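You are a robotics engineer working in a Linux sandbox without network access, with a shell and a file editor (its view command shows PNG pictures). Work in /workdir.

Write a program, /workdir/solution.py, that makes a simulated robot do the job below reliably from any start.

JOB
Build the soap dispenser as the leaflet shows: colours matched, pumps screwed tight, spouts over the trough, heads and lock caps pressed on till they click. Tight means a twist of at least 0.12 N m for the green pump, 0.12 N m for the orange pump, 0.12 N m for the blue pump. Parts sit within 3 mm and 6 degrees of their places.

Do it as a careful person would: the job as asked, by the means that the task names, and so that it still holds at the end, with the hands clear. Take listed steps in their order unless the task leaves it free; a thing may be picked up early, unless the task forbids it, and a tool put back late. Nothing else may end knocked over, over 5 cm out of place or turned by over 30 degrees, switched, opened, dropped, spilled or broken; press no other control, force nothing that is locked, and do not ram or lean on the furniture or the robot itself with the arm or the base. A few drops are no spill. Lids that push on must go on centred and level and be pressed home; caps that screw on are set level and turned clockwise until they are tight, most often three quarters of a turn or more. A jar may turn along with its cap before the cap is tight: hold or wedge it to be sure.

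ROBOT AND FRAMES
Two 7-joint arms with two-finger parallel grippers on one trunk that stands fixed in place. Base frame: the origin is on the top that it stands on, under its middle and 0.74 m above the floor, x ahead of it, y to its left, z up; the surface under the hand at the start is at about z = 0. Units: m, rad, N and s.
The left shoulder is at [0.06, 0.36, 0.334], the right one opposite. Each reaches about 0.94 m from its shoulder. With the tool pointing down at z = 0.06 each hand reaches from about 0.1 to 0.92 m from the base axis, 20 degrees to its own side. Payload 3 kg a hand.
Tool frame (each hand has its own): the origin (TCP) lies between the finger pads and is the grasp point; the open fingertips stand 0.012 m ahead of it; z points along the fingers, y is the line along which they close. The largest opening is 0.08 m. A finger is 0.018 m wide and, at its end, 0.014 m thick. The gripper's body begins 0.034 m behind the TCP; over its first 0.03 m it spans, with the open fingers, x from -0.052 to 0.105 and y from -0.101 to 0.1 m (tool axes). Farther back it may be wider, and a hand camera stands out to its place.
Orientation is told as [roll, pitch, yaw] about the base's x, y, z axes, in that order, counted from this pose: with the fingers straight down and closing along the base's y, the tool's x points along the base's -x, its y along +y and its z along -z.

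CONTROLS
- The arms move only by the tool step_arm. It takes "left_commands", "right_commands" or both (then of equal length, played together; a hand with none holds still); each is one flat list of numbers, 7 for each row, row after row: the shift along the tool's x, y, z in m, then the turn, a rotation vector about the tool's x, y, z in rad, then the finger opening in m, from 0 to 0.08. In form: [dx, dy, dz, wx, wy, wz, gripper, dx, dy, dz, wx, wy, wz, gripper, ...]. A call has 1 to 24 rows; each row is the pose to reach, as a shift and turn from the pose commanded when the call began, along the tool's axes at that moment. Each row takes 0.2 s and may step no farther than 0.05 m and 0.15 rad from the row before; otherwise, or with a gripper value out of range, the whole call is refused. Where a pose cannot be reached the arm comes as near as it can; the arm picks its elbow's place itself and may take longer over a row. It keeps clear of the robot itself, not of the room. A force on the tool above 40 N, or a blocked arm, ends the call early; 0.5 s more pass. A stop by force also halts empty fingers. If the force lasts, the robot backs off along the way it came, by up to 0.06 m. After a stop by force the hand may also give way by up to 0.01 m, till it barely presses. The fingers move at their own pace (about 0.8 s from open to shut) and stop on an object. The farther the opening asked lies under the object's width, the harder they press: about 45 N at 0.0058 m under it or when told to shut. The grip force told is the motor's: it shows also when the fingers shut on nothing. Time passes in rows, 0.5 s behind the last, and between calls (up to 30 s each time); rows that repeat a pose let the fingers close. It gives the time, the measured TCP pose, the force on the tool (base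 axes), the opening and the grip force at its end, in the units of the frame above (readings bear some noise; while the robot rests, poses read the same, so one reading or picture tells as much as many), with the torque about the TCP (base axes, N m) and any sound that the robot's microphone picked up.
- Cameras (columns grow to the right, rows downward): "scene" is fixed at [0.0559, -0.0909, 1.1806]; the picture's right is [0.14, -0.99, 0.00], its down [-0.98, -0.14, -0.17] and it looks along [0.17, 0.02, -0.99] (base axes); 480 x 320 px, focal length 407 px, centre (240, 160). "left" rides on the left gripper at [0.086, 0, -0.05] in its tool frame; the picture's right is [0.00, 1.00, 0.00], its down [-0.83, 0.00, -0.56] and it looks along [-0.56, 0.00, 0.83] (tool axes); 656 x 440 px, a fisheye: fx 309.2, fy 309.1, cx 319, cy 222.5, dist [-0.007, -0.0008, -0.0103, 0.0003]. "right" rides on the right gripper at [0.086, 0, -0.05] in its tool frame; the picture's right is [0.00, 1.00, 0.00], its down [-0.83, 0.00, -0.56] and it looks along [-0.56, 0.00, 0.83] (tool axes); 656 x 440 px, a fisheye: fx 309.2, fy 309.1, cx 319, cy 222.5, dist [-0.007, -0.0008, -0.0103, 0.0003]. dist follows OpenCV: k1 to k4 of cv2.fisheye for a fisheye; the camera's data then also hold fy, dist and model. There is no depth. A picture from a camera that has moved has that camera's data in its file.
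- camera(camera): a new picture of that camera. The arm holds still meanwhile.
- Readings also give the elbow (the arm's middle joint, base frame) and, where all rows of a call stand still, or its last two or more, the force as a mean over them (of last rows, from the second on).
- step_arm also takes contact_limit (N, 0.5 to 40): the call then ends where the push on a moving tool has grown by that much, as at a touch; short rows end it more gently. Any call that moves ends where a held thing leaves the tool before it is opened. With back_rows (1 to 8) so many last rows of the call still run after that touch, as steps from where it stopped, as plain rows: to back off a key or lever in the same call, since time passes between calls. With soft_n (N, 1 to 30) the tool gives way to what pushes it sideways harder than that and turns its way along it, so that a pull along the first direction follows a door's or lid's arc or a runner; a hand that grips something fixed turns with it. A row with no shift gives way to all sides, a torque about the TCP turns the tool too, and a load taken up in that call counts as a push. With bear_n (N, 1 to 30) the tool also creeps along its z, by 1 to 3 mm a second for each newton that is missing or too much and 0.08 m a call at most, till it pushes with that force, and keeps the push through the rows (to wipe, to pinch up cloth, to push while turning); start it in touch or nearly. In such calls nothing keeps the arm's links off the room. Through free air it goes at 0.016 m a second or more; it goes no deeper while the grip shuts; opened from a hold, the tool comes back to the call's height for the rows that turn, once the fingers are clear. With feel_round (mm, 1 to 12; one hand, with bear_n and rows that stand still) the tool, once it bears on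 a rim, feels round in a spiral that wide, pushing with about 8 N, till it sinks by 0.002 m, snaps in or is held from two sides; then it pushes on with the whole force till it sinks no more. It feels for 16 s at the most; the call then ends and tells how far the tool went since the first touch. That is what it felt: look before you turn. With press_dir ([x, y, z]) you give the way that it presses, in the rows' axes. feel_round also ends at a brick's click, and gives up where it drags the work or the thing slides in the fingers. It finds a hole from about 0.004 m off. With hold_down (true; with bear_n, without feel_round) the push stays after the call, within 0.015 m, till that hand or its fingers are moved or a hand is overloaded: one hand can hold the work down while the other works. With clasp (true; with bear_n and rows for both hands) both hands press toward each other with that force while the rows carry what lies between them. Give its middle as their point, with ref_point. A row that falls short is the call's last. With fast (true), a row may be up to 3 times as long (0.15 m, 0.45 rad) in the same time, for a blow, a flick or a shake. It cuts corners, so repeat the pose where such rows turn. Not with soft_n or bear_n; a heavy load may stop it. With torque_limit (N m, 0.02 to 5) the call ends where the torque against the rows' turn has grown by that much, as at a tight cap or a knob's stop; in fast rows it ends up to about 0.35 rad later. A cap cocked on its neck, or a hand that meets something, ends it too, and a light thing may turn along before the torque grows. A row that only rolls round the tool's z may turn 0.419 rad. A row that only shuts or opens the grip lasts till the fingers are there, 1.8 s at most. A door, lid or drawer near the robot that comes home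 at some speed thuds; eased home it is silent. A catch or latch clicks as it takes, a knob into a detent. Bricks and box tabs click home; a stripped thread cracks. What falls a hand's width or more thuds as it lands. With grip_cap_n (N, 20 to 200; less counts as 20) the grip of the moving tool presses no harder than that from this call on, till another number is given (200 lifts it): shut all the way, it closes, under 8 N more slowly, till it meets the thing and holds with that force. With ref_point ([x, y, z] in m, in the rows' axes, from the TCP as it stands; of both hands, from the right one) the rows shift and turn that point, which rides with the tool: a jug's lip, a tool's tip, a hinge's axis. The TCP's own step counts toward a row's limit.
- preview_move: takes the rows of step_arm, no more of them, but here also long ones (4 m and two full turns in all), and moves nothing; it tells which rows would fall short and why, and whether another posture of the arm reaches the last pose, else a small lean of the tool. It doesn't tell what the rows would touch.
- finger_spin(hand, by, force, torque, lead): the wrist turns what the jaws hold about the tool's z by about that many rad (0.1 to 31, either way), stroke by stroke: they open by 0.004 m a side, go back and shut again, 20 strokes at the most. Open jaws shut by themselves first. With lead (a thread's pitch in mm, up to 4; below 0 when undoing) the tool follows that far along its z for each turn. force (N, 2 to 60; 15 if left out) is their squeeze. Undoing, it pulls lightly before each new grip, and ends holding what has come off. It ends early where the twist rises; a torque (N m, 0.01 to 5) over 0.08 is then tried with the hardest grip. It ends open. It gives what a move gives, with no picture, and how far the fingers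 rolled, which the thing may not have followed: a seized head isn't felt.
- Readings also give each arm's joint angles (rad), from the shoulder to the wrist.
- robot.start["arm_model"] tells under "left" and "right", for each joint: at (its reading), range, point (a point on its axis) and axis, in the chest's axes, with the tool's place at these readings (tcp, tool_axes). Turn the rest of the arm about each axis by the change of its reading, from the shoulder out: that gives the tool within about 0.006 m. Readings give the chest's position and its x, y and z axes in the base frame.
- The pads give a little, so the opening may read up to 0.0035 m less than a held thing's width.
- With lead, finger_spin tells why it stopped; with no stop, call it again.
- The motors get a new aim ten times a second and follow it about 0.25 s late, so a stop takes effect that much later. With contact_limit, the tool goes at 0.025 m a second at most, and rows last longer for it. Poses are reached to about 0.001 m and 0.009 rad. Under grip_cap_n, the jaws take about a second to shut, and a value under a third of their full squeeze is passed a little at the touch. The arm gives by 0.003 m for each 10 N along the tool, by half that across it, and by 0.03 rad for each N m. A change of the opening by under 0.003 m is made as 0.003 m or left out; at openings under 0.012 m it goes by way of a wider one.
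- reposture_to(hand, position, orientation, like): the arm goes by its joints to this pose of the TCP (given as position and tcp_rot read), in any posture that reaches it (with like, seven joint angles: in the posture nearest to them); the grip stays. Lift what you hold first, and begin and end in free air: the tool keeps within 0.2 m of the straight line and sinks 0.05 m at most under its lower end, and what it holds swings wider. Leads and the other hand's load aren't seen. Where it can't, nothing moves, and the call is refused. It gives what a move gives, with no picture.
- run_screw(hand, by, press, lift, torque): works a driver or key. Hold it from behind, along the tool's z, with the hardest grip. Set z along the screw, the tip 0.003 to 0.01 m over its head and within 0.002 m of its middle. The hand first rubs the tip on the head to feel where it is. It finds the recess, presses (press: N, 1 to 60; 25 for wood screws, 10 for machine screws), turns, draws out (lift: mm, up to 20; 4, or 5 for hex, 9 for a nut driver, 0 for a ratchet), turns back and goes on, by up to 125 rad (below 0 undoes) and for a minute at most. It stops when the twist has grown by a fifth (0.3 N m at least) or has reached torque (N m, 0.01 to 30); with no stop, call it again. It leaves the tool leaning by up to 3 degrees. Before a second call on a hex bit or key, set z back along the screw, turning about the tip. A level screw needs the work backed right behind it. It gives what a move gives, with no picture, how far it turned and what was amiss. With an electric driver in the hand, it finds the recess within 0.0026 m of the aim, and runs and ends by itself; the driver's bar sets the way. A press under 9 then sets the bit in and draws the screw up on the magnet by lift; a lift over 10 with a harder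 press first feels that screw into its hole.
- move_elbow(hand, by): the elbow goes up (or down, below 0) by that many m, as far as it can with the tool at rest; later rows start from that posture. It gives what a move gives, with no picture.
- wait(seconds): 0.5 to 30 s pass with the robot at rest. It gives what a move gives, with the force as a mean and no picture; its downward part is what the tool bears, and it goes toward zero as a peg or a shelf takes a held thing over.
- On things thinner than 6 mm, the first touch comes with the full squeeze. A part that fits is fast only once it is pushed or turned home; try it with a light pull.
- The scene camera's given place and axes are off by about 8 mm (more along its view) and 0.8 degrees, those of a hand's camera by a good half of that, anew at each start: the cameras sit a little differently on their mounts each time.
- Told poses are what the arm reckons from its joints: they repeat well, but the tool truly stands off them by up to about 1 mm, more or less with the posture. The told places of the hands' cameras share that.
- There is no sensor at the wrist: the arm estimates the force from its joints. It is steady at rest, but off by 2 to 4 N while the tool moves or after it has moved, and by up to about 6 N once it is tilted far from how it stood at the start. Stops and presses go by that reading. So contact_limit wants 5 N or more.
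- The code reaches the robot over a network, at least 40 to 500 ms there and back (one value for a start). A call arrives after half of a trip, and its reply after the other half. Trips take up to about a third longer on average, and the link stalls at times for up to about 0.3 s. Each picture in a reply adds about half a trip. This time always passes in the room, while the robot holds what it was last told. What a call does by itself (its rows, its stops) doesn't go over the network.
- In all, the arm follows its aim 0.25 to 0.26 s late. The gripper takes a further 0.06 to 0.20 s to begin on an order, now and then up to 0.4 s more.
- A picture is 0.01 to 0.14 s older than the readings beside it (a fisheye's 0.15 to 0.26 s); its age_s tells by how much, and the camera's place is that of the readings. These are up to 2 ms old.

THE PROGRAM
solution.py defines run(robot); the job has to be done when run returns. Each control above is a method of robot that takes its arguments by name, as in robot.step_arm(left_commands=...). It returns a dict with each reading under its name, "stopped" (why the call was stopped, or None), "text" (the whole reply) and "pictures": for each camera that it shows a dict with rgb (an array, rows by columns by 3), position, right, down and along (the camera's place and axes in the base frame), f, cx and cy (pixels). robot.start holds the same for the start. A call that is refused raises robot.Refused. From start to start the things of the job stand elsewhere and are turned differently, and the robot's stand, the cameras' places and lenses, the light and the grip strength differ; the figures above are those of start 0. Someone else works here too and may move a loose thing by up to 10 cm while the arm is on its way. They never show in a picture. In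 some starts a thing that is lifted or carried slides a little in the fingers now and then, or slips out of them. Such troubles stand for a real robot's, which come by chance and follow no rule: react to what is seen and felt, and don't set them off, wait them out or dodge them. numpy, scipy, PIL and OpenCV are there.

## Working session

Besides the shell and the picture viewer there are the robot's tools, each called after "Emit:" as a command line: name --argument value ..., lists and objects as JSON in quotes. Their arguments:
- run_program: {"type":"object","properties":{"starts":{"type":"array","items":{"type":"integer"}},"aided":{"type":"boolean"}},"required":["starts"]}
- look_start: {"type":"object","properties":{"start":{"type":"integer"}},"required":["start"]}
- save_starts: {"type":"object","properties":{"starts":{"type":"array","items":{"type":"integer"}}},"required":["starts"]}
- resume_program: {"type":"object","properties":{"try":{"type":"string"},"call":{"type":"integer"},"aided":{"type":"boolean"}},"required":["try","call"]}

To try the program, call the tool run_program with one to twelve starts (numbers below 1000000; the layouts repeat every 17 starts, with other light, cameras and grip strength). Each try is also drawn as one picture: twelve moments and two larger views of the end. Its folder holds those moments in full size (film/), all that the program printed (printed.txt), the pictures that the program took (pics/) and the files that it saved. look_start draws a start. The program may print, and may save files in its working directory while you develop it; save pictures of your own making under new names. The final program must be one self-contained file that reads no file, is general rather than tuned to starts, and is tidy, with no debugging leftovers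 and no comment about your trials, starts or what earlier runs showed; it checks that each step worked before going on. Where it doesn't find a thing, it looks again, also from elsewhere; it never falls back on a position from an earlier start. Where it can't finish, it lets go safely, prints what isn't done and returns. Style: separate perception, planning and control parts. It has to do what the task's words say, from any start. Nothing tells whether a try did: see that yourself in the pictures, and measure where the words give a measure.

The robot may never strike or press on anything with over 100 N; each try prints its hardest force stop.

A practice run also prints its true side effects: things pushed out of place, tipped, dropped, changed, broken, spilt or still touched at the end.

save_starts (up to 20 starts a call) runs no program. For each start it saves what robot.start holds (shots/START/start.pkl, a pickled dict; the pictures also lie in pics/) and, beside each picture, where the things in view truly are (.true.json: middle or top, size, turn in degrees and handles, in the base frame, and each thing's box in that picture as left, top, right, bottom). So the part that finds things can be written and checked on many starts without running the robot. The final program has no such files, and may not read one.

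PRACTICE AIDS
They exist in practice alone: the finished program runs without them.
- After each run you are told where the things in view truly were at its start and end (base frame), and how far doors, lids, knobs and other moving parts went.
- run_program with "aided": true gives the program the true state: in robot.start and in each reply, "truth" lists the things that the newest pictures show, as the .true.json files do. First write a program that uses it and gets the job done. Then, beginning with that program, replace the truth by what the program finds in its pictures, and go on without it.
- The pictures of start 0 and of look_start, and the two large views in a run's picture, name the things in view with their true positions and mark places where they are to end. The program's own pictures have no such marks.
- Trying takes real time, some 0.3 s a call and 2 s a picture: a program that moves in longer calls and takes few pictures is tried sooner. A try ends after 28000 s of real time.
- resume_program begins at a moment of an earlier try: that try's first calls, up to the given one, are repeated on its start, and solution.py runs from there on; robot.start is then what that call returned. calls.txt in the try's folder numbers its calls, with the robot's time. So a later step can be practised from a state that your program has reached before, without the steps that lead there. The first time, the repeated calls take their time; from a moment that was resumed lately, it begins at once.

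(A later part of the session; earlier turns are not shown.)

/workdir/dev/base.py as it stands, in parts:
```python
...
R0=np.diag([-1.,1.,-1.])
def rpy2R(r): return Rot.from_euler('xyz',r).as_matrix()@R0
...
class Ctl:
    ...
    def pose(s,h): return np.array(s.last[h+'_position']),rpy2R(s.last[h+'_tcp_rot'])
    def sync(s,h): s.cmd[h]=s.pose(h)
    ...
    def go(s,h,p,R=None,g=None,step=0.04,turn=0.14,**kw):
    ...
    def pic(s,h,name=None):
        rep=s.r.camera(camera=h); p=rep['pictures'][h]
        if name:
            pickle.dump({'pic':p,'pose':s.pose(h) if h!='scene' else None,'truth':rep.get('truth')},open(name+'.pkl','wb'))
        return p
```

View /workdir/pics/a.png

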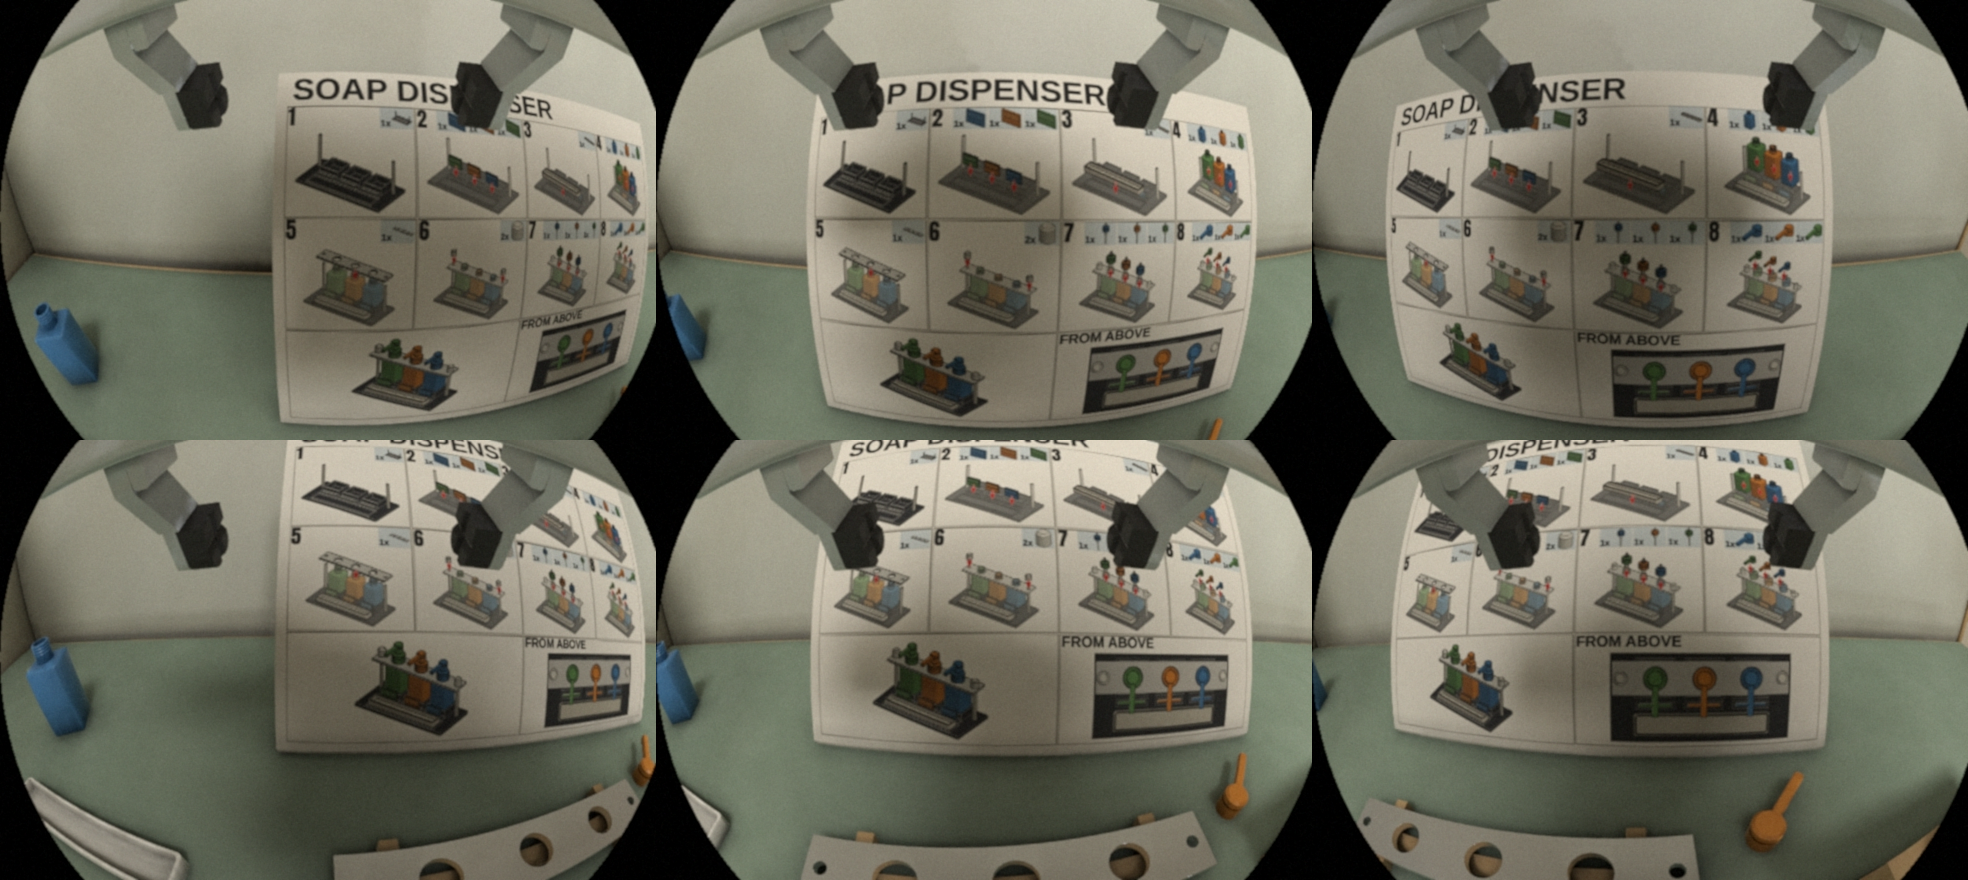

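```bash
cd /workdir && cat > dev/e2.py <<'E'
CAM=np.array([0.086,0,-0.05]); ALONG=np.array([-0.56,0,0.83]); ALONG/=np.linalg.norm(ALONG)
def look(c,h,tgt,dist,yaw=0,pitch=0,name=None,roll=0,via=None):
    R=Rot.from_euler('z',yaw).as_matrix()@rpy2R([roll,pitch,0])
    p=np.array(tgt)-R@(ALONG*dist+CAM)
    if via: 
        q=c.cmd[h][0].copy(); q[2]=max(q[2],via); c.go(h,q)
        q=p.copy(); q[2]=max(q[2],via); c.go(h,q,R)
    rep=c.go(h,p,R)
    e=np.linalg.norm(c.pose(h)[0]-p)
    print(name,p.round(3),round(e,4),np.round(rep[h+'_joint angles'],2))
    return c.pic(h,name)
def run(robot):
    c=Ctl(robot)
    c.go('left',[0.45,0.45,0.35])
    h='right'
    c.go(h,[0.40,-0.15,0.33])
    k=0
    for (x,z) in[(0.625,0.20),(0.585,0.135)]:
      for y in(-0.26,-0.17,-0.08,0.0):
        look(c,h,[x,y,z],0.155,0,-0.3,f'l{k}');k+=1
    for y in(-0.2,-0.05):
        look(c,h,[0.55,y,0.06],0.17,0,-0.3,f'l{k}');k+=1
    c.go(h,[0.40,-0.15,0.25],rpy2R([0,0,0]))
    k=0
    S=np.array([0.287,-0.115,0.01])
    for yaw in(0,0.8,1.57,2.3,3.14):
        look(c,h,S,0.24,yaw,0.1,f's{k}');k+=1
    for yaw in(3.0,1.57,0):
        look(c,h,S,0.2,yaw,0.55,f's{k}');k+=1
    for y in (-0.07,0,0.07):
        look(c,h,S+[0,y,0],0.15,-0.14,0.45,f's{k}');k+=1
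    for y in (0.07,0,-0.07):
        look(c,h,S+[0,y,0],0.2,-0.14,0.,f's{k}');k+=1
    k=0
    P=np.array([0.369,-0.431,0.08])
    c.go(h,[0.35,-0.3,0.25],rpy2R([0,0,0]))
    for yaw,pitch,d in((0,0,0.2),(0,-0.4,0.22),(0,0.4,0.16),(-1.5,0,0.22),(1.5,0,0.22)):
        look(c,h,P,d,yaw,pitch,f'p{k}');k+=1
    k=0
    for yaw,pitch,d in((1.5,0.3,0.17),(0,0.5,0.14),(-1.5,0.2,0.17)):
        look(c,h,[0.2,-0.52,0.01],d,yaw,pitch,f'h{k}',via=0.2);k+=1
    for yaw,pitch,d in((-1.5,0.,0.14),(-0.3,0.5,0.12),(-0.3,0.0,0.14),(1.2,0.0,0.14)):
        look(c,h,[0.209,-0.626,0.01],d,yaw,pitch,f'h{k}',via=0.15);k+=1
    c.go(h,[0.3,-0.55,0.3],rpy2R([0,0,0]))
    h='left';k=0
    for yaw,pitch,d in((0,0.4,0.17),(0,0.0,0.2),(-1.5,0.1,0.2)):
        look(c,h,[0.251,0.191,0.02],d,yaw,pitch,f'n{k}',via=0.2);k+=1
    k=0
    for yaw,pitch,d in((0,0.5,0.15),(0,0.0,0.17),(-1.5,0.0,0.2)):
        look(c,h,[0.419,0.169,0.01],d,yaw,pitch,f't{k}',via=0.2);k+=1
    k=0
    for yaw,pitch,d in((-0.12,0.55,0.12),(-0.12,0.0,0.17),(-0.12,-0.5,0.19),(-1.5,-0.3,0.19)):
        look(c,h,[0.342,0.374,0.07],d,yaw,pitch,f'b{k}',via=0.2);k+=1
    k=0
    for yaw,pitch,d in((0,0.5,0.13),(-1.5,0.1,0.17)):
        look(c,h,[0.261,0.046,0.01],d,yaw,pitch,f'c{k}',via=0.2);k+=1
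    k=0
    for yaw,pitch,d in((0,0.5,0.2),(0,0.1,0.2)):
        look(c,h,[0.42,-0.141,0.01],d,yaw,pitch,f'r{k}',via=0.2);k+=1
    c.go(h,[0.4,0.1,0.3],rpy2R([0,0,0]))
E
cat dev/base.py dev/e2.py > solution.py
cat > mont.py <<'E'
import cv2,pickle,numpy as np,sys
# usage: mont.py run cols scale crop names...
run=sys.argv[1]; cols=int(sys.argv[2]); sc=float(sys.argv[3]); crop=sys.argv[4]
ims=[]
for n in sys.argv[5:]:
    im=pickle.load(open(f'{run}/{n}.pkl','rb'))['pic']['rgb'][::-1,::-1]
    if crop!='-':
        w,h=map(int,crop.split('x')); cy,cx=217,336; im=im[max(0,cy-h//2):cy+h//2,cx-w//2:cx+w//2]
    im=cv2.resize(np.ascontiguousarray(im),None,fx=sc,fy=sc,interpolation=cv2.INTER_CUBIC)
    im=(255*(im/255.)**0.7).astype(np.uint8)
    cv2.putText(im,n,(5,20),0,0.6,(255,255,0),1)
    ims.append(im)
while len(ims)%cols: ims.append(ims[0]*0)
W=np.vstack([np.hstack(ims[i:i+cols]) for i in range(0,len(ims),cols)])
cv2.imwrite('pics/a.png',W[...,::-1]); print(W.shape)
E
```

```text
(no output)
```

Emit:
run_program --starts '[0]' --aided true

```text
start 0: the program ran to its end; ended at 171 s after 148 calls; force stops 0; side effects: none; picture: runs/004_start0/film.png
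truly, at the start (base frame, m): dispenser stand middle [0.287, -0.115, 0.054], turned -98.0 degrees; green square bottle middle [0.342, 0.374, 0.051], turned -97.0 degrees; green name plate middle [0.235, 0.123, 0.022], turned -103.0 degrees; orange square bottle middle [0.157, 0.097, 0.051], turned 57.0 degrees; orange name plate middle [0.251, 0.191, 0.022], turned -103.0 degrees; blue square bottle middle [0.544, 0.278, 0.051], turned 27.0 degrees; blue name plate middle [0.267, 0.259, 0.022], turned -103.0 degrees; lock bar middle [0.42, -0.141, 0.015], turned -87.0 degrees; drip trough middle [0.419, 0.169, 0.009], turned -95.0 degrees; green pump middle [0.377, -0.501, 0.076], turned -84.0 degrees; green pump head middle [0.209, -0.626, 0.01], turned -15.0 degrees; orange pump middle [0.362, -0.362, 0.076], turned -84.0 degrees; orange pump head middle [0.466, -0.326, 0.01], turned 48.0 degrees; blue pump middle [0.369, -0.431, 0.076], turned -84.0 degrees; blue pump head middle [0.193, -0.505, 0.009], turned -110.0 degrees; lock cap middle [0.261, 0.046, 0.01], turned 110.0 degrees
truly, at the end (base frame, m): dispenser stand middle [0.282, -0.1, 0.054], turned -90.0 degrees; green square bottle middle [0.342, 0.374, 0.051], turned -97.0 degrees; green name plate middle [0.235, 0.123, 0.022], turned -103.0 degrees; orange square bottle middle [0.157, 0.097, 0.051], turned 57.0 degrees; orange name plate middle [0.251, 0.191, 0.022], turned -103.0 degrees; blue square bottle middle [0.544, 0.278, 0.051], turned 27.0 degrees; blue name plate middle [0.267, 0.259, 0.022], turned -103.0 degrees; lock bar middle [0.42, -0.141, 0.015], turned -87.0 degrees; drip trough middle [0.419, 0.169, 0.009], turned -95.0 degrees; green pump middle [0.377, -0.501, 0.076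], turned -84.0 degrees; green pump head middle [0.209, -0.626, 0.01], turned -15.0 degrees; orange pump middle [0.362, -0.362, 0.076], turned -84.0 degrees; orange pump head middle [0.466, -0.326, 0.01], turned 48.0 degrees; blue pump middle [0.369, -0.431, 0.076], turned -84.0 degrees; blue pump head middle [0.193, -0.505, 0.009], turned -110.0 degrees; lock cap middle [0.261, 0.046, 0.01], turned 110.0 degrees
  0.1  -0.03  2.74  0.4   0.72  0.27]
s9 [ 0.321 -0.12   0.076] 0.0009 [0.59 0.17 0.06 2.63 0.47 0.72 0.38]
s10 [ 0.321 -0.05   0.076] 0.0028 [0.7  0.25 0.06 2.5  0.51 0.75 0.48]
s11 [ 0.261 -0.041  0.126] 0.0001 [ 0.88 -0.06  0.13  2.8   0.01  0.4   1.14]
s12 [ 0.261 -0.111  0.126] 0.0005 [ 0.83 -0.21  0.06  2.98  0.04  0.37  1.  ]
s13 [ 0.261 -0.181  0.126] 0.0008 [-0.18 -0.78  1.3   3.03  1.21  0.82  0.1 ]
p0 [ 0.343 -0.431  0.196] 0.0006 [-0.88 -0.75  0.79  2.99  0.7   0.86 -0.74]
p1 [ 0.283 -0.431  0.187] 0.0464 [-1.09 -1.15  1.1   3.04  1.15  1.15 -1.03]
p2 [ 0.398 -0.431  0.157] 0.0421 [-1.99 -0.96  1.81  2.25  0.65  1.53 -0.75]
p3 [ 0.366 -0.394  0.212] 0.0536 [-1.56 -1.28  1.41  2.52  1.03  1.61  0.58]
p4 [ 0.366 -0.468  0.212] 0.0539 [-1.59 -0.53  1.34  2.56  0.47  1.09 -2.16]
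h0 [ 0.201 -0.502  0.1  ] 0.0872 [-1.31 -1.72  1.54  3.04  1.14  1.55 -2.78]
h1 [ 0.238 -0.52   0.064] 0.073 [-1.89 -1.4   1.7   2.62  0.81  1.58 -1.26]
h2 [ 0.201 -0.529  0.101] 0.0876 [-1.94 -1.44  1.37  2.81  1.01  1.71 -0.09]
h3 [ 0.21  -0.634  0.076] 0.0825 [-2.2  -1.44  1.53  2.71  1.17  1.41 -0.23]
h4 [ 0.247 -0.638  0.044] 0.0689 [-2.44 -1.21  1.8   2.39  0.67  1.38 -1.04]
h5 [ 0.216 -0.628  0.076] 0.0811 [-2.15 -1.05  1.51  2.74  0.94  1.11 -1.25]
h6 [ 0.212 -0.619  0.076] 0.0821 [-2.   -0.64  1.32  2.82  0.54  0.83 -2.44]
n0 [0.278 0.191 0.107] 0.0004 [ 0.36 -0.11  0.22  2.88  0.35  0.75  0.27]
n1 [0.225 0.191 0.136] 0.0517 [-0.24 -1.72  1.3   3.03  1.31  1.79 -0.13]
n2 [0.25  0.205 0.138] 0.0502 [-0.12 -1.06  1.06  3.02  0.89  1.18 -1.45]
t0 [0.456 0.169 0.074] 0.0406 [-1.6  -0.91  1.88  2.13  0.92  1.53 -0.29]
t1 [0.41  0.169 0.101] 0.0429 [-0.98 -0.96  1.57  2.58  1.2   1.1  -0.32]
t2 [0.417 0.195 0.126] 0.0429 [-0.9  -0.55  1.41  2.64  0.8   0.83 -1.65]
b0 [0.384 0.369 0.102] 0.0443 [-1.6  -0.78  1.65  2.49  0.62  1.37 -0.68]
b1 [0.333 0.375 0.161] 0.0474 [-0.93 -1.06  1.04  2.94  0.92  1.2  -0.86]
b2 [0.273 0.382 0.155] 0.1058 [-0.79 -1.25  0.84  3.04  0.9   1.26 -0.85]
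b3 [0.338 0.425 0.167] 0.0855 [-0.92 -0.32  0.65  2.57  0.33  1.29 -1.95]
c0 [0.3   0.046 0.054] 0.0761 [-1.41 -0.73  2.03  2.16  0.91  1.74  0.04]
c1 [0.261 0.046 0.101] 0.092 [-0.86  0.18  1.72  2.48  0.04  1.07 -0.65]
stopped stopped in row 2 (left hand): the arm was blocked (hand on something outside); the commanded pose is now the measured one
r0 [ 0.453 -0.141  0.124] 0.0383 [0.39 1.16 0.65 0.92 0.02 1.82 0.86]
r1 [ 0.406 -0.141  0.128] 0.0009 [-0.03  0.92  1.11  1.89 -0.87  1.03  1.47]
```

```bash
cd /workdir; python3 mont.py runs/004_start0 4 1.3 380x300 l3 l2 l1 l0 l7 l6 l5 l4 l9 l8
```

```text
(1170, 1976, 3)
```

View /workdir/pics/a.png

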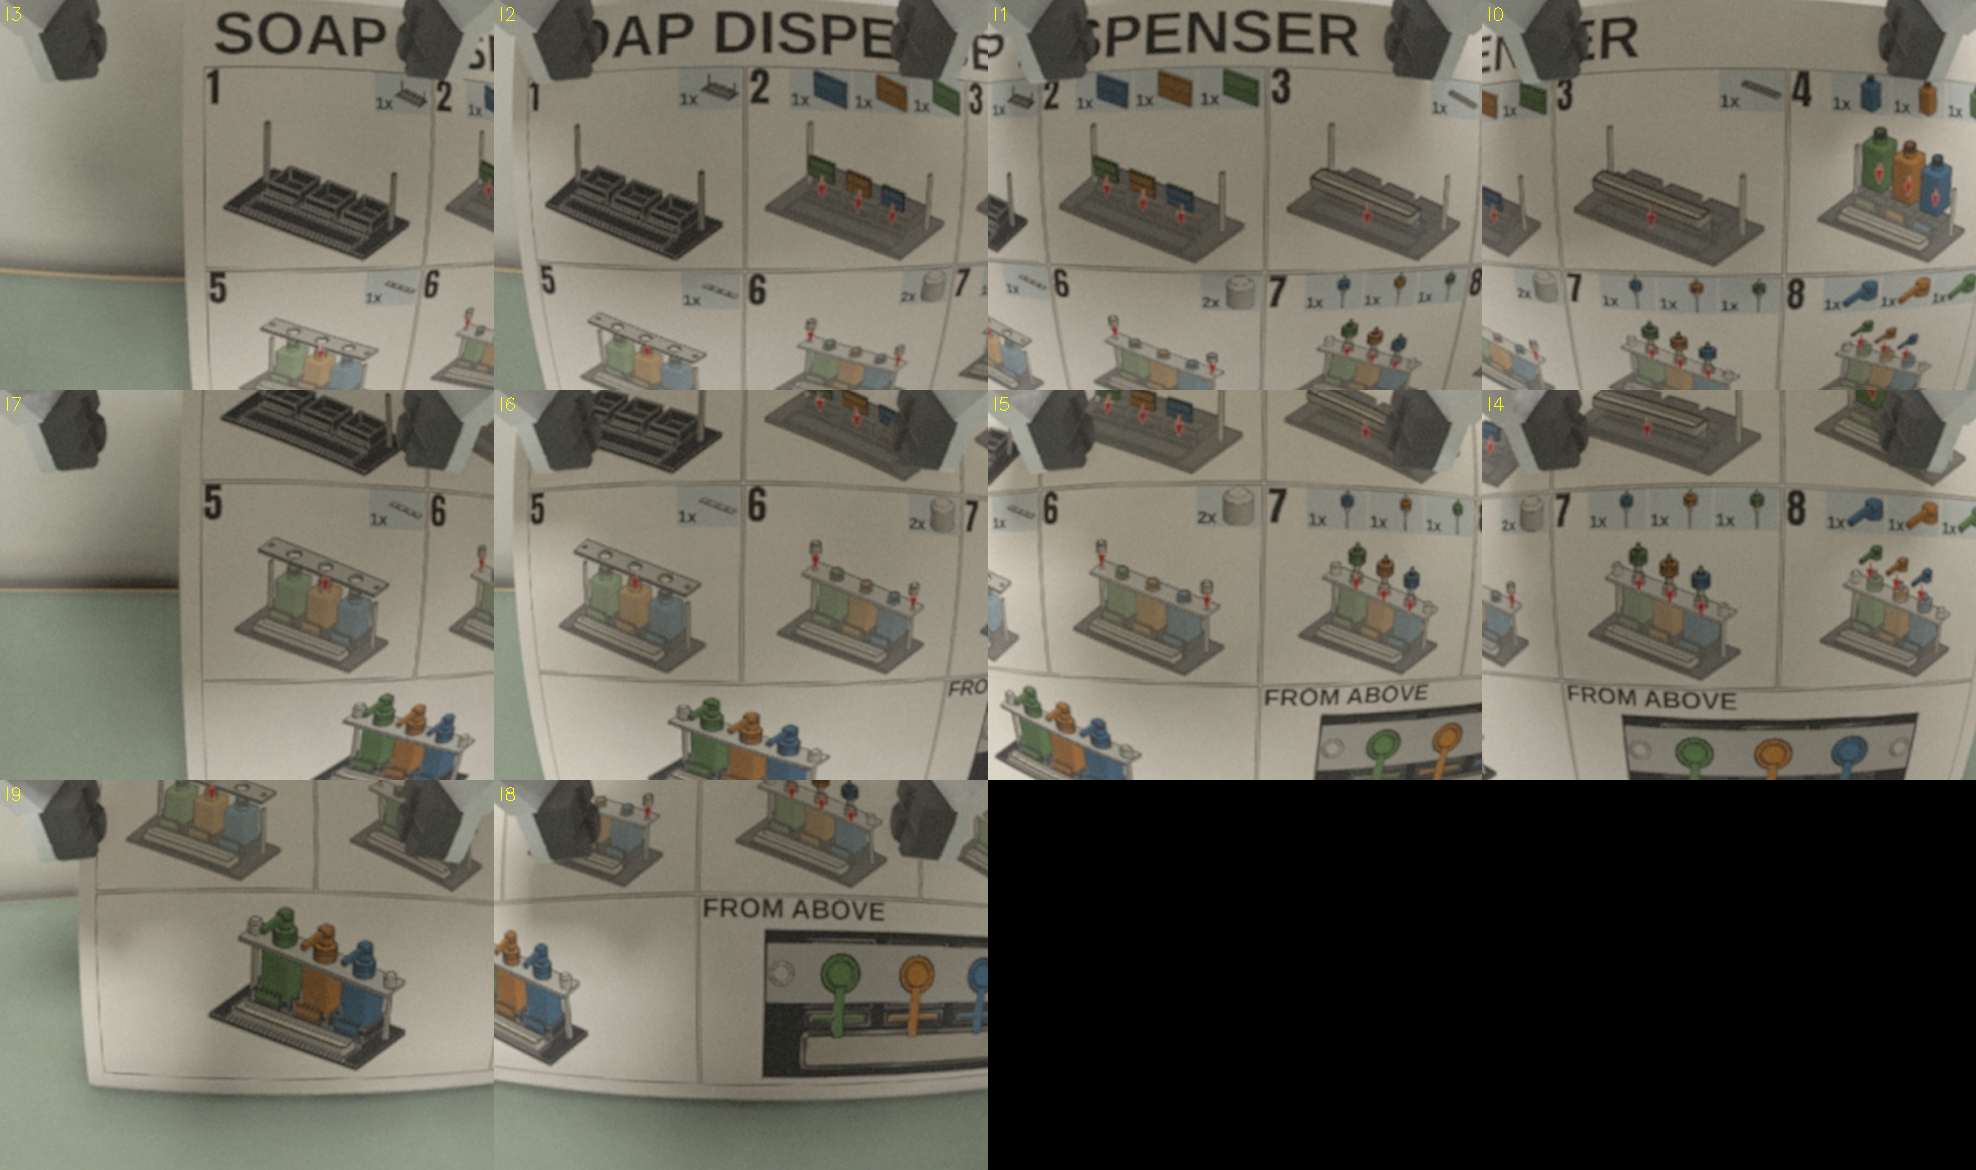

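```bash
cd /workdir; head -22 runs/004_start0/printed.txt | tail -12; python3 mont.py runs/004_start0 3 1 - s0 s1 s2 s3 s4 s5 s6 s9 s12
```

```text
s0 [ 0.254 -0.115  0.163] 0.0011 [ 0.35 -0.42  0.63  2.93  0.51  0.69  0.51]
s1 [ 0.264 -0.139  0.163] 0.0006 [ 0.42 -0.42  0.48  2.95  0.31  0.69 -0.2 ]
s2 [ 0.287 -0.148  0.163] 0.0003 [ 0.48 -0.38  0.35  2.95  0.1   0.62 -0.86]
s3 [ 0.309 -0.14   0.163] 0.0004 [ 0.55 -0.32  0.22  2.93 -0.06  0.53 -1.48]
s4 [ 0.32  -0.115  0.163] 0.0007 [ 0.71 -0.26  0.06  2.9  -0.13  0.43 -2.26]
s5 [ 0.249 -0.11   0.122] 0.001 [ 0.82 -0.2   0.18  2.97 -1.34  0.48 -0.74]
s6 [ 0.287 -0.077  0.122] 0.0009 [ 0.82  0.12  0.19  2.52 -0.35  1.02 -0.29]
s7 [ 0.325 -0.115  0.122] 0.0009 [0.59 0.11 0.03 2.54 0.37 0.99 0.34]
s8 [ 0.321 -0.19   0.076] 0.0005 [ 0.52  0.1  -0.03  2.74  0.4   0.72  0.27]
s9 [ 0.321 -0.12   0.076] 0.0009 [0.59 0.17 0.06 2.63 0.47 0.72 0.38]
s10 [ 0.321 -0.05   0.076] 0.0028 [0.7  0.25 0.06 2.5  0.51 0.75 0.48]
s11 [ 0.261 -0.041  0.126] 0.0001 [ 0.88 -0.06  0.13  2.8   0.01  0.4   1.14]
(1320, 1968, 3)
```

View /workdir/pics/a.png

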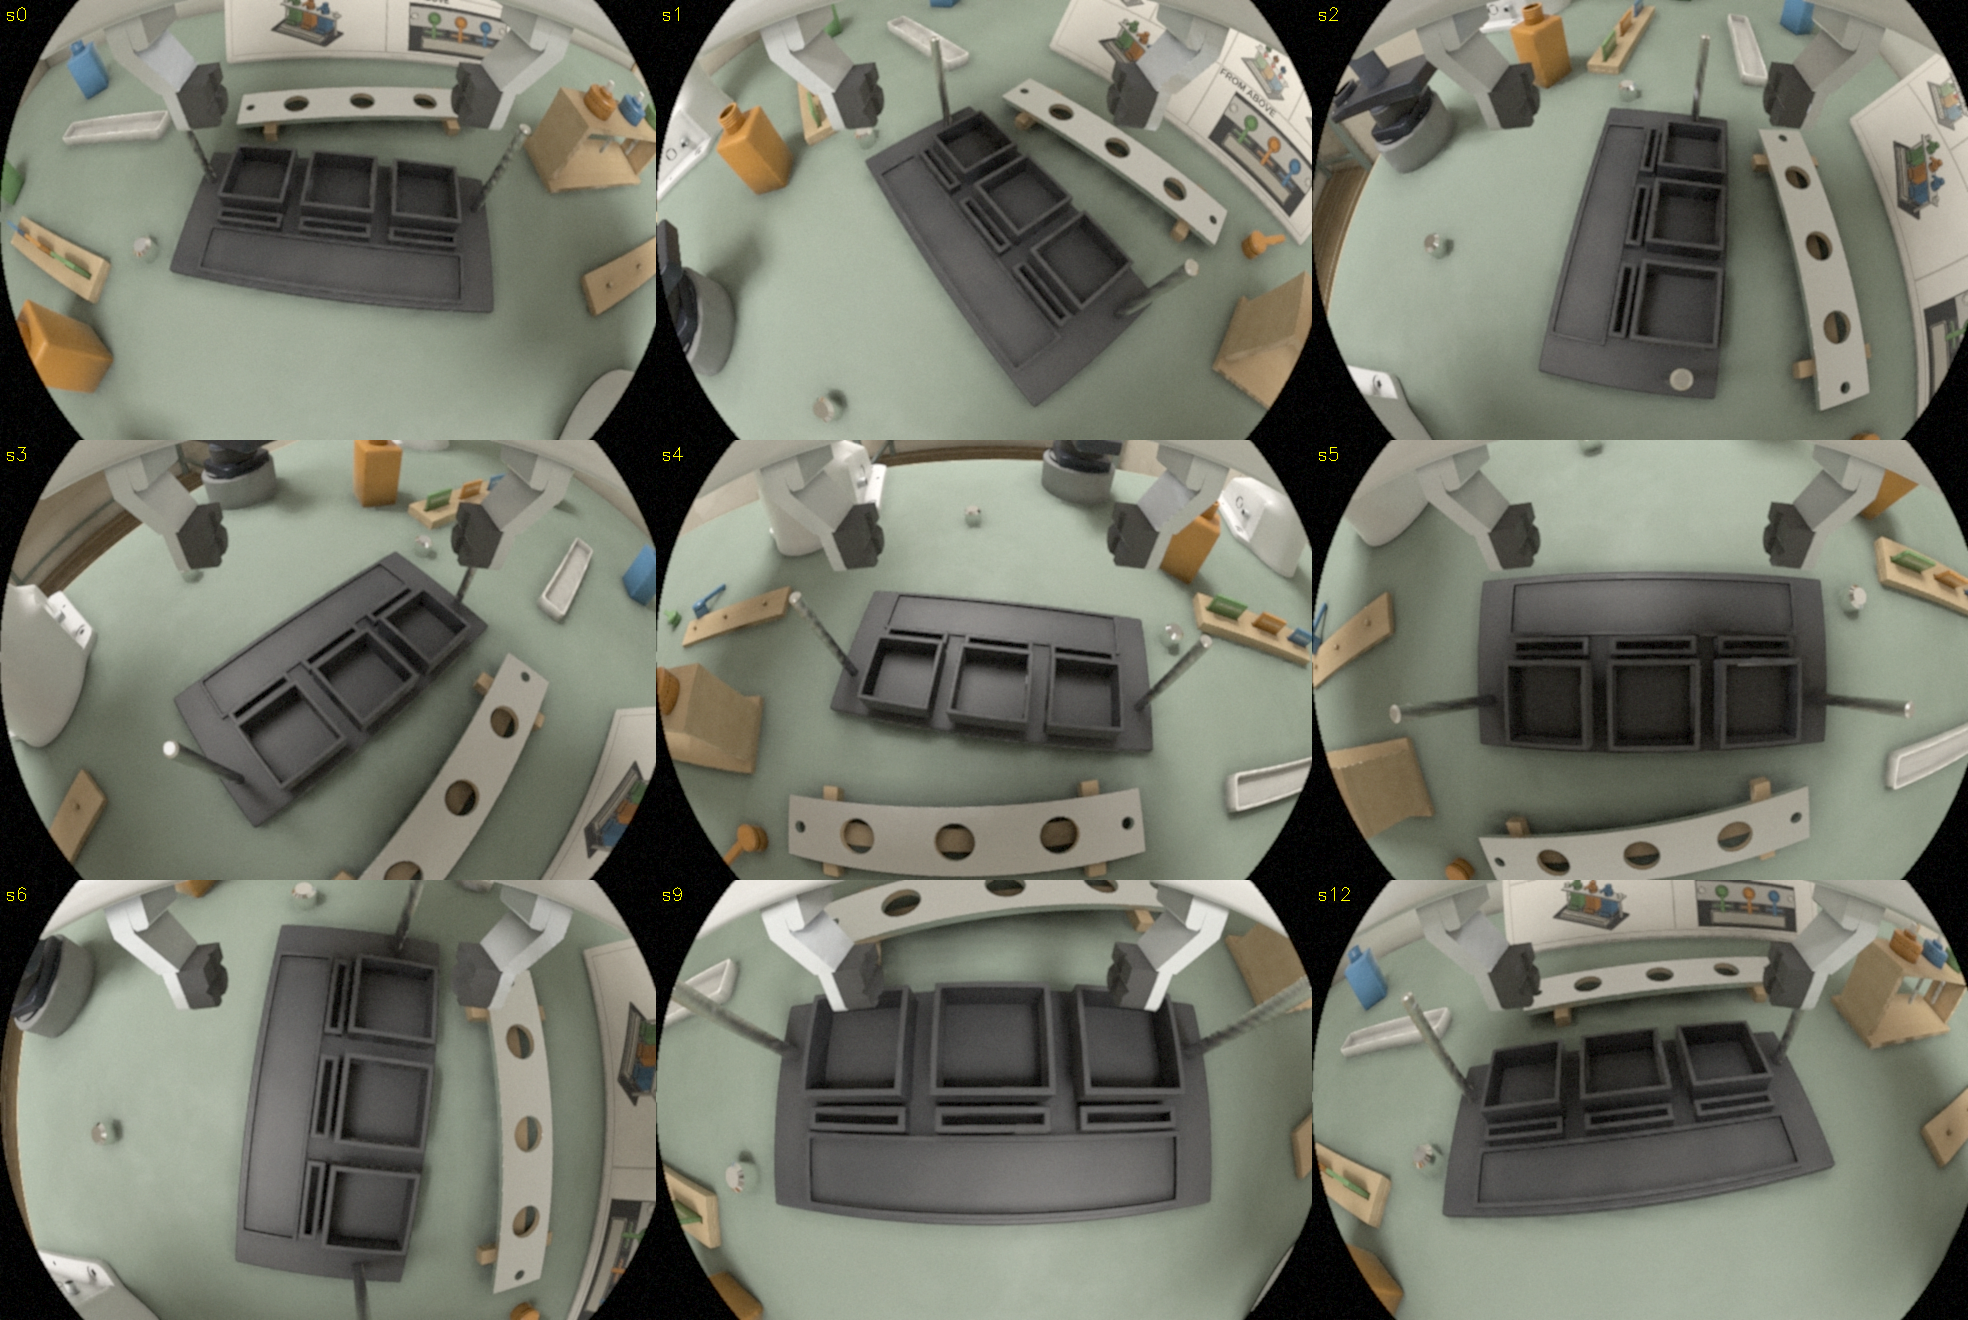

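```bash
cd /workdir; python3 mont.py runs/004_start0 4 1.15 420x340 p0 p1 p2 p3 h0 h1 h3 h6 n0 n2 t0 b3
```

```text
(1173, 1932, 3)
```

View /workdir/pics/a.png

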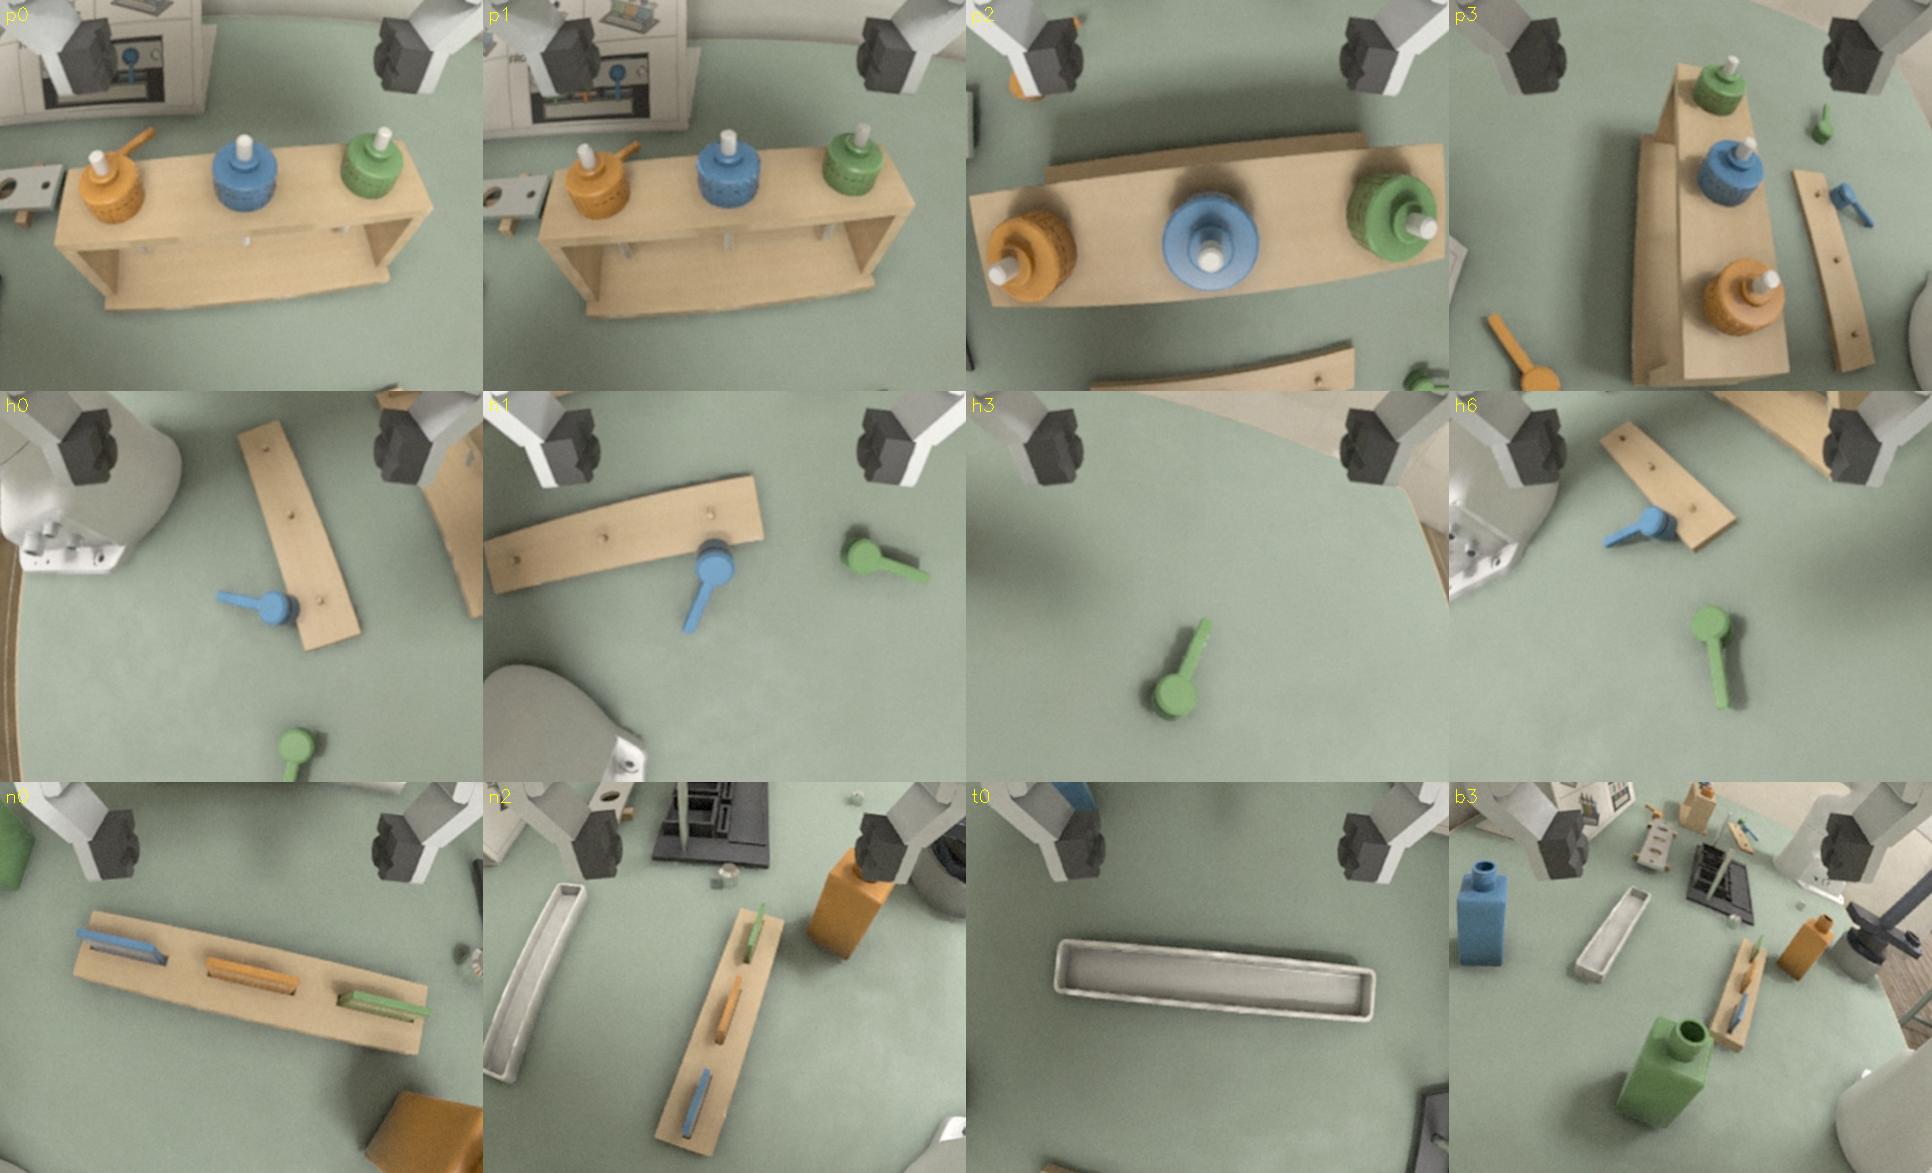

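```bash
cd /workdir; python3 -c "
import numpy,scipy,cv2;print(numpy.__version__,scipy.__version__,cv2.__version__)"; pip list 2>/dev/null | head -30; which gcc cc g++
cat > dev/e3.py <<'E'
def prev(c,h,pts):
    p0,Ra=c.cmd[h]; rows=[]
    for p,R in pts:
        rows+=[*(Ra.T@(np.array(p)-p0)),*Rot.from_matrix(Ra.T@R).as_rotvec(),0.08]
    r=c.r.preview_move(**{h+'_commands':[float(x) for x in rows]})
    return r
def run(robot):
    c=Ctl(robot)
    h='left'
    c.go(h,[0.42,0.36,0.3])
    r=prev(c,h,[([0.4,0.36,0.05],R0)]); print({k:v for k,v in r.items()})
    for x in(0.34,0.3,0.26,0.23,0.2):
      for yaw in(0,1.57):
        R=rpy2R([0,0,yaw])
        r=prev(c,h,[([x,0.36,0.2],R),([x,0.36,0.1],R),([x,0.36,0.03],R)]); print(x,yaw,r['text'])
    r=prev(c,h,[([0.11,0.46,0.2],R0),([0.11,0.46,0.02],R0)]); print(r['text'])
    h='right'
    r=prev(c,h,[([0.3,0.3,0.2],R0),([0.11,0.46,0.2],R0),([0.11,0.46,0.02],R0)]); print(r['text'])
    r=prev(c,h,[([0.3,0.,0.2],R0),([0.0,0.0,0.2],R0),([0.0,0.0,0.02],R0)]); print(r['text'])
    r=c.go('left',[0.24,0.36,0.25]); print(r['text'])
    c.sync('left')
    try:
        r=robot.reposture_to(hand='left',position=[0.28,0.36,0.2],orientation=[0,0,0]); print(r['text'][:600])
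    except robot.Refused as e: print('refused',e)
E
cat dev/base.py dev/e3.py > solution.py
python3 - <<'E'
import pickle,numpy as np
for i in range(17):
    s=pickle.load(open(f'shots/{i}/start.pkl','rb'))
    p=s['pictures']
    print(i,s['arm_model']['left']['point'][0],s['chest position'],[(p[h]['f'],p[h]['fy'],p[h]['cx'],p[h]['cy'],list(map(float,p[h]['dist'])),p[h]['rgb'].shape[:2]) for h in('left',)],p['right']['f'],p['scene']['f'])
E
```

```text
2.3.5 1.16.1 4.12.0
0 [0.06, 0.36, 0.0] [0.0002, -0.0001, 0.3342] [(309.2, 309.1, 319.0, 222.5, [-0.007, -0.0008, -0.0103, 0.0003], (440, 656))] 309.2 407.2
1 [0.06, 0.36, 0.0] [-0.0001, -0.0002, 0.334] [(309.2, 309.1, 319.0, 222.5, [-0.007, -0.0008, -0.0103, 0.0003], (440, 656))] 309.2 210.2
2 [0.06, 0.36, 0.0] [0.0, 0.0001, 0.334] [(309.2, 309.1, 319.0, 222.5, [-0.007, -0.0008, -0.0103, 0.0003], (440, 656))] 309.2 326.2
3 [0.06, 0.36, 0.0] [-0.0001, -0.0, 0.3339] [(309.2, 309.1, 319.0, 222.5, [-0.007, -0.0008, -0.0103, 0.0003], (440, 656))] 309.2 344.4
4 [0.06, 0.36, 0.0] [-0.0, 0.0, 0.3342] [(309.2, 309.1, 319.0, 222.5, [-0.007, -0.0008, -0.0103, 0.0003], (440, 656))] 309.2 415.7
5 [0.06, 0.36, 0.0] [0.0, 0.0, 0.3342] [(309.2, 309.1, 319.0, 222.5, [-0.007, -0.0008, -0.0103, 0.0003], (440, 656))] 309.2 439.6
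6 [0.06, 0.36, 0.0] [0.0001, -0.0, 0.3339] [(309.2, 309.1, 319.0, 222.5, [-0.007, -0.0008, -0.0103, 0.0003], (440, 656))] 309.2 349.8
7 [0.06, 0.36, 0.0] [0.0, -0.0001, 0.3338] [(309.2, 309.1, 319.0, 222.5, [-0.007, -0.0008, -0.0103, 0.0003], (440, 656))] 309.2 341.7
8 [0.06, 0.36, 0.0] [-0.0002, 0.0, 0.334] [(309.2, 309.1, 319.0, 222.5, [-0.007, -0.0008, -0.0103, 0.0003], (440, 656))] 309.2 303.1
9 [0.06, 0.36, 0.0] [-0.0001, -0.0, 0.3342] [(309.2, 309.1, 319.0, 222.5, [-0.007, -0.0008, -0.0103, 0.0003], (440, 656))] 309.2 334.9
10 [0.06, 0.36, 0.0] [0.0, 0.0001, 0.3341] [(309.2, 309.1, 319.0, 222.5, [-0.007, -0.0008, -0.0103, 0.0003], (440, 656))] 309.2 391.1
11 [0.06, 0.36, 0.0] [0.0001, 0.0, 0.3341] [(309.2, 309.1, 319.0, 222.5, [-0.007, -0.0008, -0.0103, 0.0003], (440, 656))] 309.2 439.6
12 [0.06, 0.36, 0.0] [0.0, 0.0001, 0.334] [(309.2, 309.1, 319.0, 222.5, [-0.007, -0.0008, -0.0103, 0.0003], (440, 656))] 309.2 353.1
13 [0.06, 0.36, 0.0] [0.0001, -0.0001, 0.3341] [(309.2, 309.1, 319.0, 222.5, [-0.007, -0.0008, -0.0103, 0.0003], (440, 656))] 309.2 422.1
14 [0.06, 0.36, 0.0] [-0.0, -0.0003, 0.334] [(309.2, 309.1, 319.0, 222.5, [-0.007, -0.0008, -0.0103, 0.0003], (440, 656))] 309.2 438.5
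15 [0.06, 0.36, 0.0] [0.0002, -0.0001, 0.334] [(309.2, 309.1, 319.0, 222.5, [-0.007, -0.0008, -0.0103, 0.0003], (440, 656))] 309.2 386.5
16 [0.06, 0.36, 0.0] [-0.0002, 0.0001, 0.334] [(309.2, 309.1, 319.0, 222.5, [-0.007, -0.0008, -0.0103, 0.0003], (440, 656))] 309.2 365.3which: no gcc in (/usr/local/sbin:/usr/local/bin:/usr/sbin:/usr/bin:/sbin:/bin)
which: no cc in (/usr/local/sbin:/usr/local/bin:/usr/sbin:/usr/bin:/sbin:/bin)
which: no g++ in (/usr/local/sbin:/usr/local/bin:/usr/sbin:/usr/bin:/sbin:/bin)
```

Emit:
run_program --starts '[0]'

```text
start 0: the program ran to its end; ended at 7 s after 17 calls; force stops 0; side effects: pressed on wall valet w with the arm or base; picture: runs/005_start0/film.png
truly, at the start (base frame, m): dispenser stand middle [0.287, -0.115, 0.054], turned -98.0 degrees; green square bottle middle [0.342, 0.374, 0.051], turned -97.0 degrees; green name plate middle [0.235, 0.123, 0.022], turned -103.0 degrees; orange square bottle middle [0.157, 0.097, 0.051], turned 57.0 degrees; orange name plate middle [0.251, 0.191, 0.022], turned -103.0 degrees; blue square bottle middle [0.544, 0.278, 0.051], turned 27.0 degrees; blue name plate middle [0.267, 0.259, 0.022], turned -103.0 degrees; lock bar middle [0.42, -0.141, 0.015], turned -87.0 degrees; drip trough middle [0.419, 0.169, 0.009], turned -95.0 degrees; green pump middle [0.377, -0.501, 0.076], turned -84.0 degrees; green pump head middle [0.209, -0.626, 0.01], turned -15.0 degrees; orange pump middle [0.362, -0.362, 0.076], turned -84.0 degrees; orange pump head middle [0.466, -0.326, 0.01], turned 48.0 degrees; blue pump middle [0.369, -0.431, 0.076], turned -84.0 degrees; blue pump head middle [0.193, -0.505, 0.009], turned -110.0 degrees; lock cap middle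 [0.261, 0.046, 0.01], turned 110.0 degrees
truly, at the end (base frame, m): dispenser stand middle [0.287, -0.115, 0.054], turned -98.0 degrees; green square bottle middle [0.342, 0.374, 0.051], turned -97.0 degrees; green name plate middle [0.235, 0.123, 0.022], turned -103.0 degrees; orange square bottle middle [0.157, 0.097, 0.051], turned 57.0 degrees; orange name plate middle [0.251, 0.191, 0.022], turned -103.0 degrees; blue square bottle middle [0.544, 0.278, 0.051], turned 27.0 degrees; blue name plate middle [0.267, 0.259, 0.022], turned -103.0 degrees; lock bar middle [0.42, -0.141, 0.015], turned -87.0 degrees; drip trough middle [0.419, 0.169, 0.009], turned -95.0 degrees; green pump middle [0.377, -0.501, 0.076], turned -84.0 degrees; green pump head middle [0.209, -0.626, 0.01], turned -15.0 degrees; orange pump middle [0.362, -0.362, 0.076], turned -84.0 degrees; orange pump head middle [0.466, -0.326, 0.01], turned 48.0 degrees; blue pump middle [0.369, -0.431, 0.076], turned -84.0 degrees; blue pump head middle [0.193, -0.505, 0.009], turned -110.0 degrees; lock cap middle [0.261, 0.046, 0.01], turned 110.0 degrees
l turned by [0.0, 0.524, 0.0] rad about the base axes)
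0.23 1.57 left hand would fall short: row 1, 2, 3 (row 1: the arm would meet the robot's body; short by 0.07 m and 0.524 rad; no clear posture reaches the last pose from here; it does with the tool turned by [0.0, 0.524, 0.0] rad about the base axes)
0.2 0 left hand would fall short: row 1, 2, 3 (row 1: the arm would meet the robot's body; short by 0.103 m and 0.0 rad; no clear posture reaches the last pose from here)
0.2 1.57 left hand would fall short: row 1, 2, 3 (row 1: the arm would meet the robot's body; short by 0.108 m and 0.698 rad; no clear posture reaches the last pose from here)
left hand would fall short: row 1, 2 (row 1: the arm would meet the robot's body; short by 0.193 m and 0.0 rad; no clear posture reaches the last pose from here)
right hand would fall short: row 1, 2, 3 (row 1: the arm would meet the other arm; short by 0.103 m and 0.0 rad; no clear posture reaches the last pose from here)
right hand would fall short: row 2, 3 (row 2: the arm would meet the robot's body; short by 0.11 m and 0.0 rad; no clear posture reaches the last pose from here)
stopped stopped in row 4 (left hand): the arm was blocked (forearm on something outside); the commanded pose is now the measured one
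clock: 6.8
left_position: [0.2862, 0.3636, 0.2604]
left_tcp_rot: [0.012, 0.003, 0.012]
left_contact_force: [0.2, -0.3, 1.6]
left_torque: [0.04, -0.07, 0.05]
left_gripper_width: 0.08
left_gripper_force: 0.1
left_joint angles: [0.586, -1.288, -0.66, 3.053, -0.656, 1.368, 0.545]
left_elbow: [-0.15, 0.5599, 0.485]
left hand out of reach, approached as far as the arm can: row 4 (row 4: the arm would meet the robot's body; short by 0.008 m and 0.0 rad)
right_position: [0.444, -0.4408, 0.3245]
right_tcp_rot: [0.0, 0.0, 0.0]
right_contact_force: [1.2, 0.4, -0.3]
right_torque: [0.0, 0.15, 0.09]
right_gripper_width: 0.08
right_gripper_force: 0.1
right_joint angles: [-0.23, -0.469, 0.023, 2.566, 0.01, 1.044, -0.216]
right_elbow: [-0.0071, -0.342, 0.6528]
left joints allow a turn about the tool's z of: [0.175, -1.396]
the left forearm leant on something, up to 245 N
chest position: [0.0002, -0.0, 0.3342]
chest axes: [[1.0, 0.0002, -0.0001], [-0.0002, 1.0, 0.0001], [0.0001, -0.0001, 1.0]]
hardest press of base, trunk or arm so far: 245 N
stops so far: 1
stopped in row 4 (left hand): the arm was blocked (forearm on something outside); the commanded pose is now the measured one
refused it found no way there; nothing moved
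```

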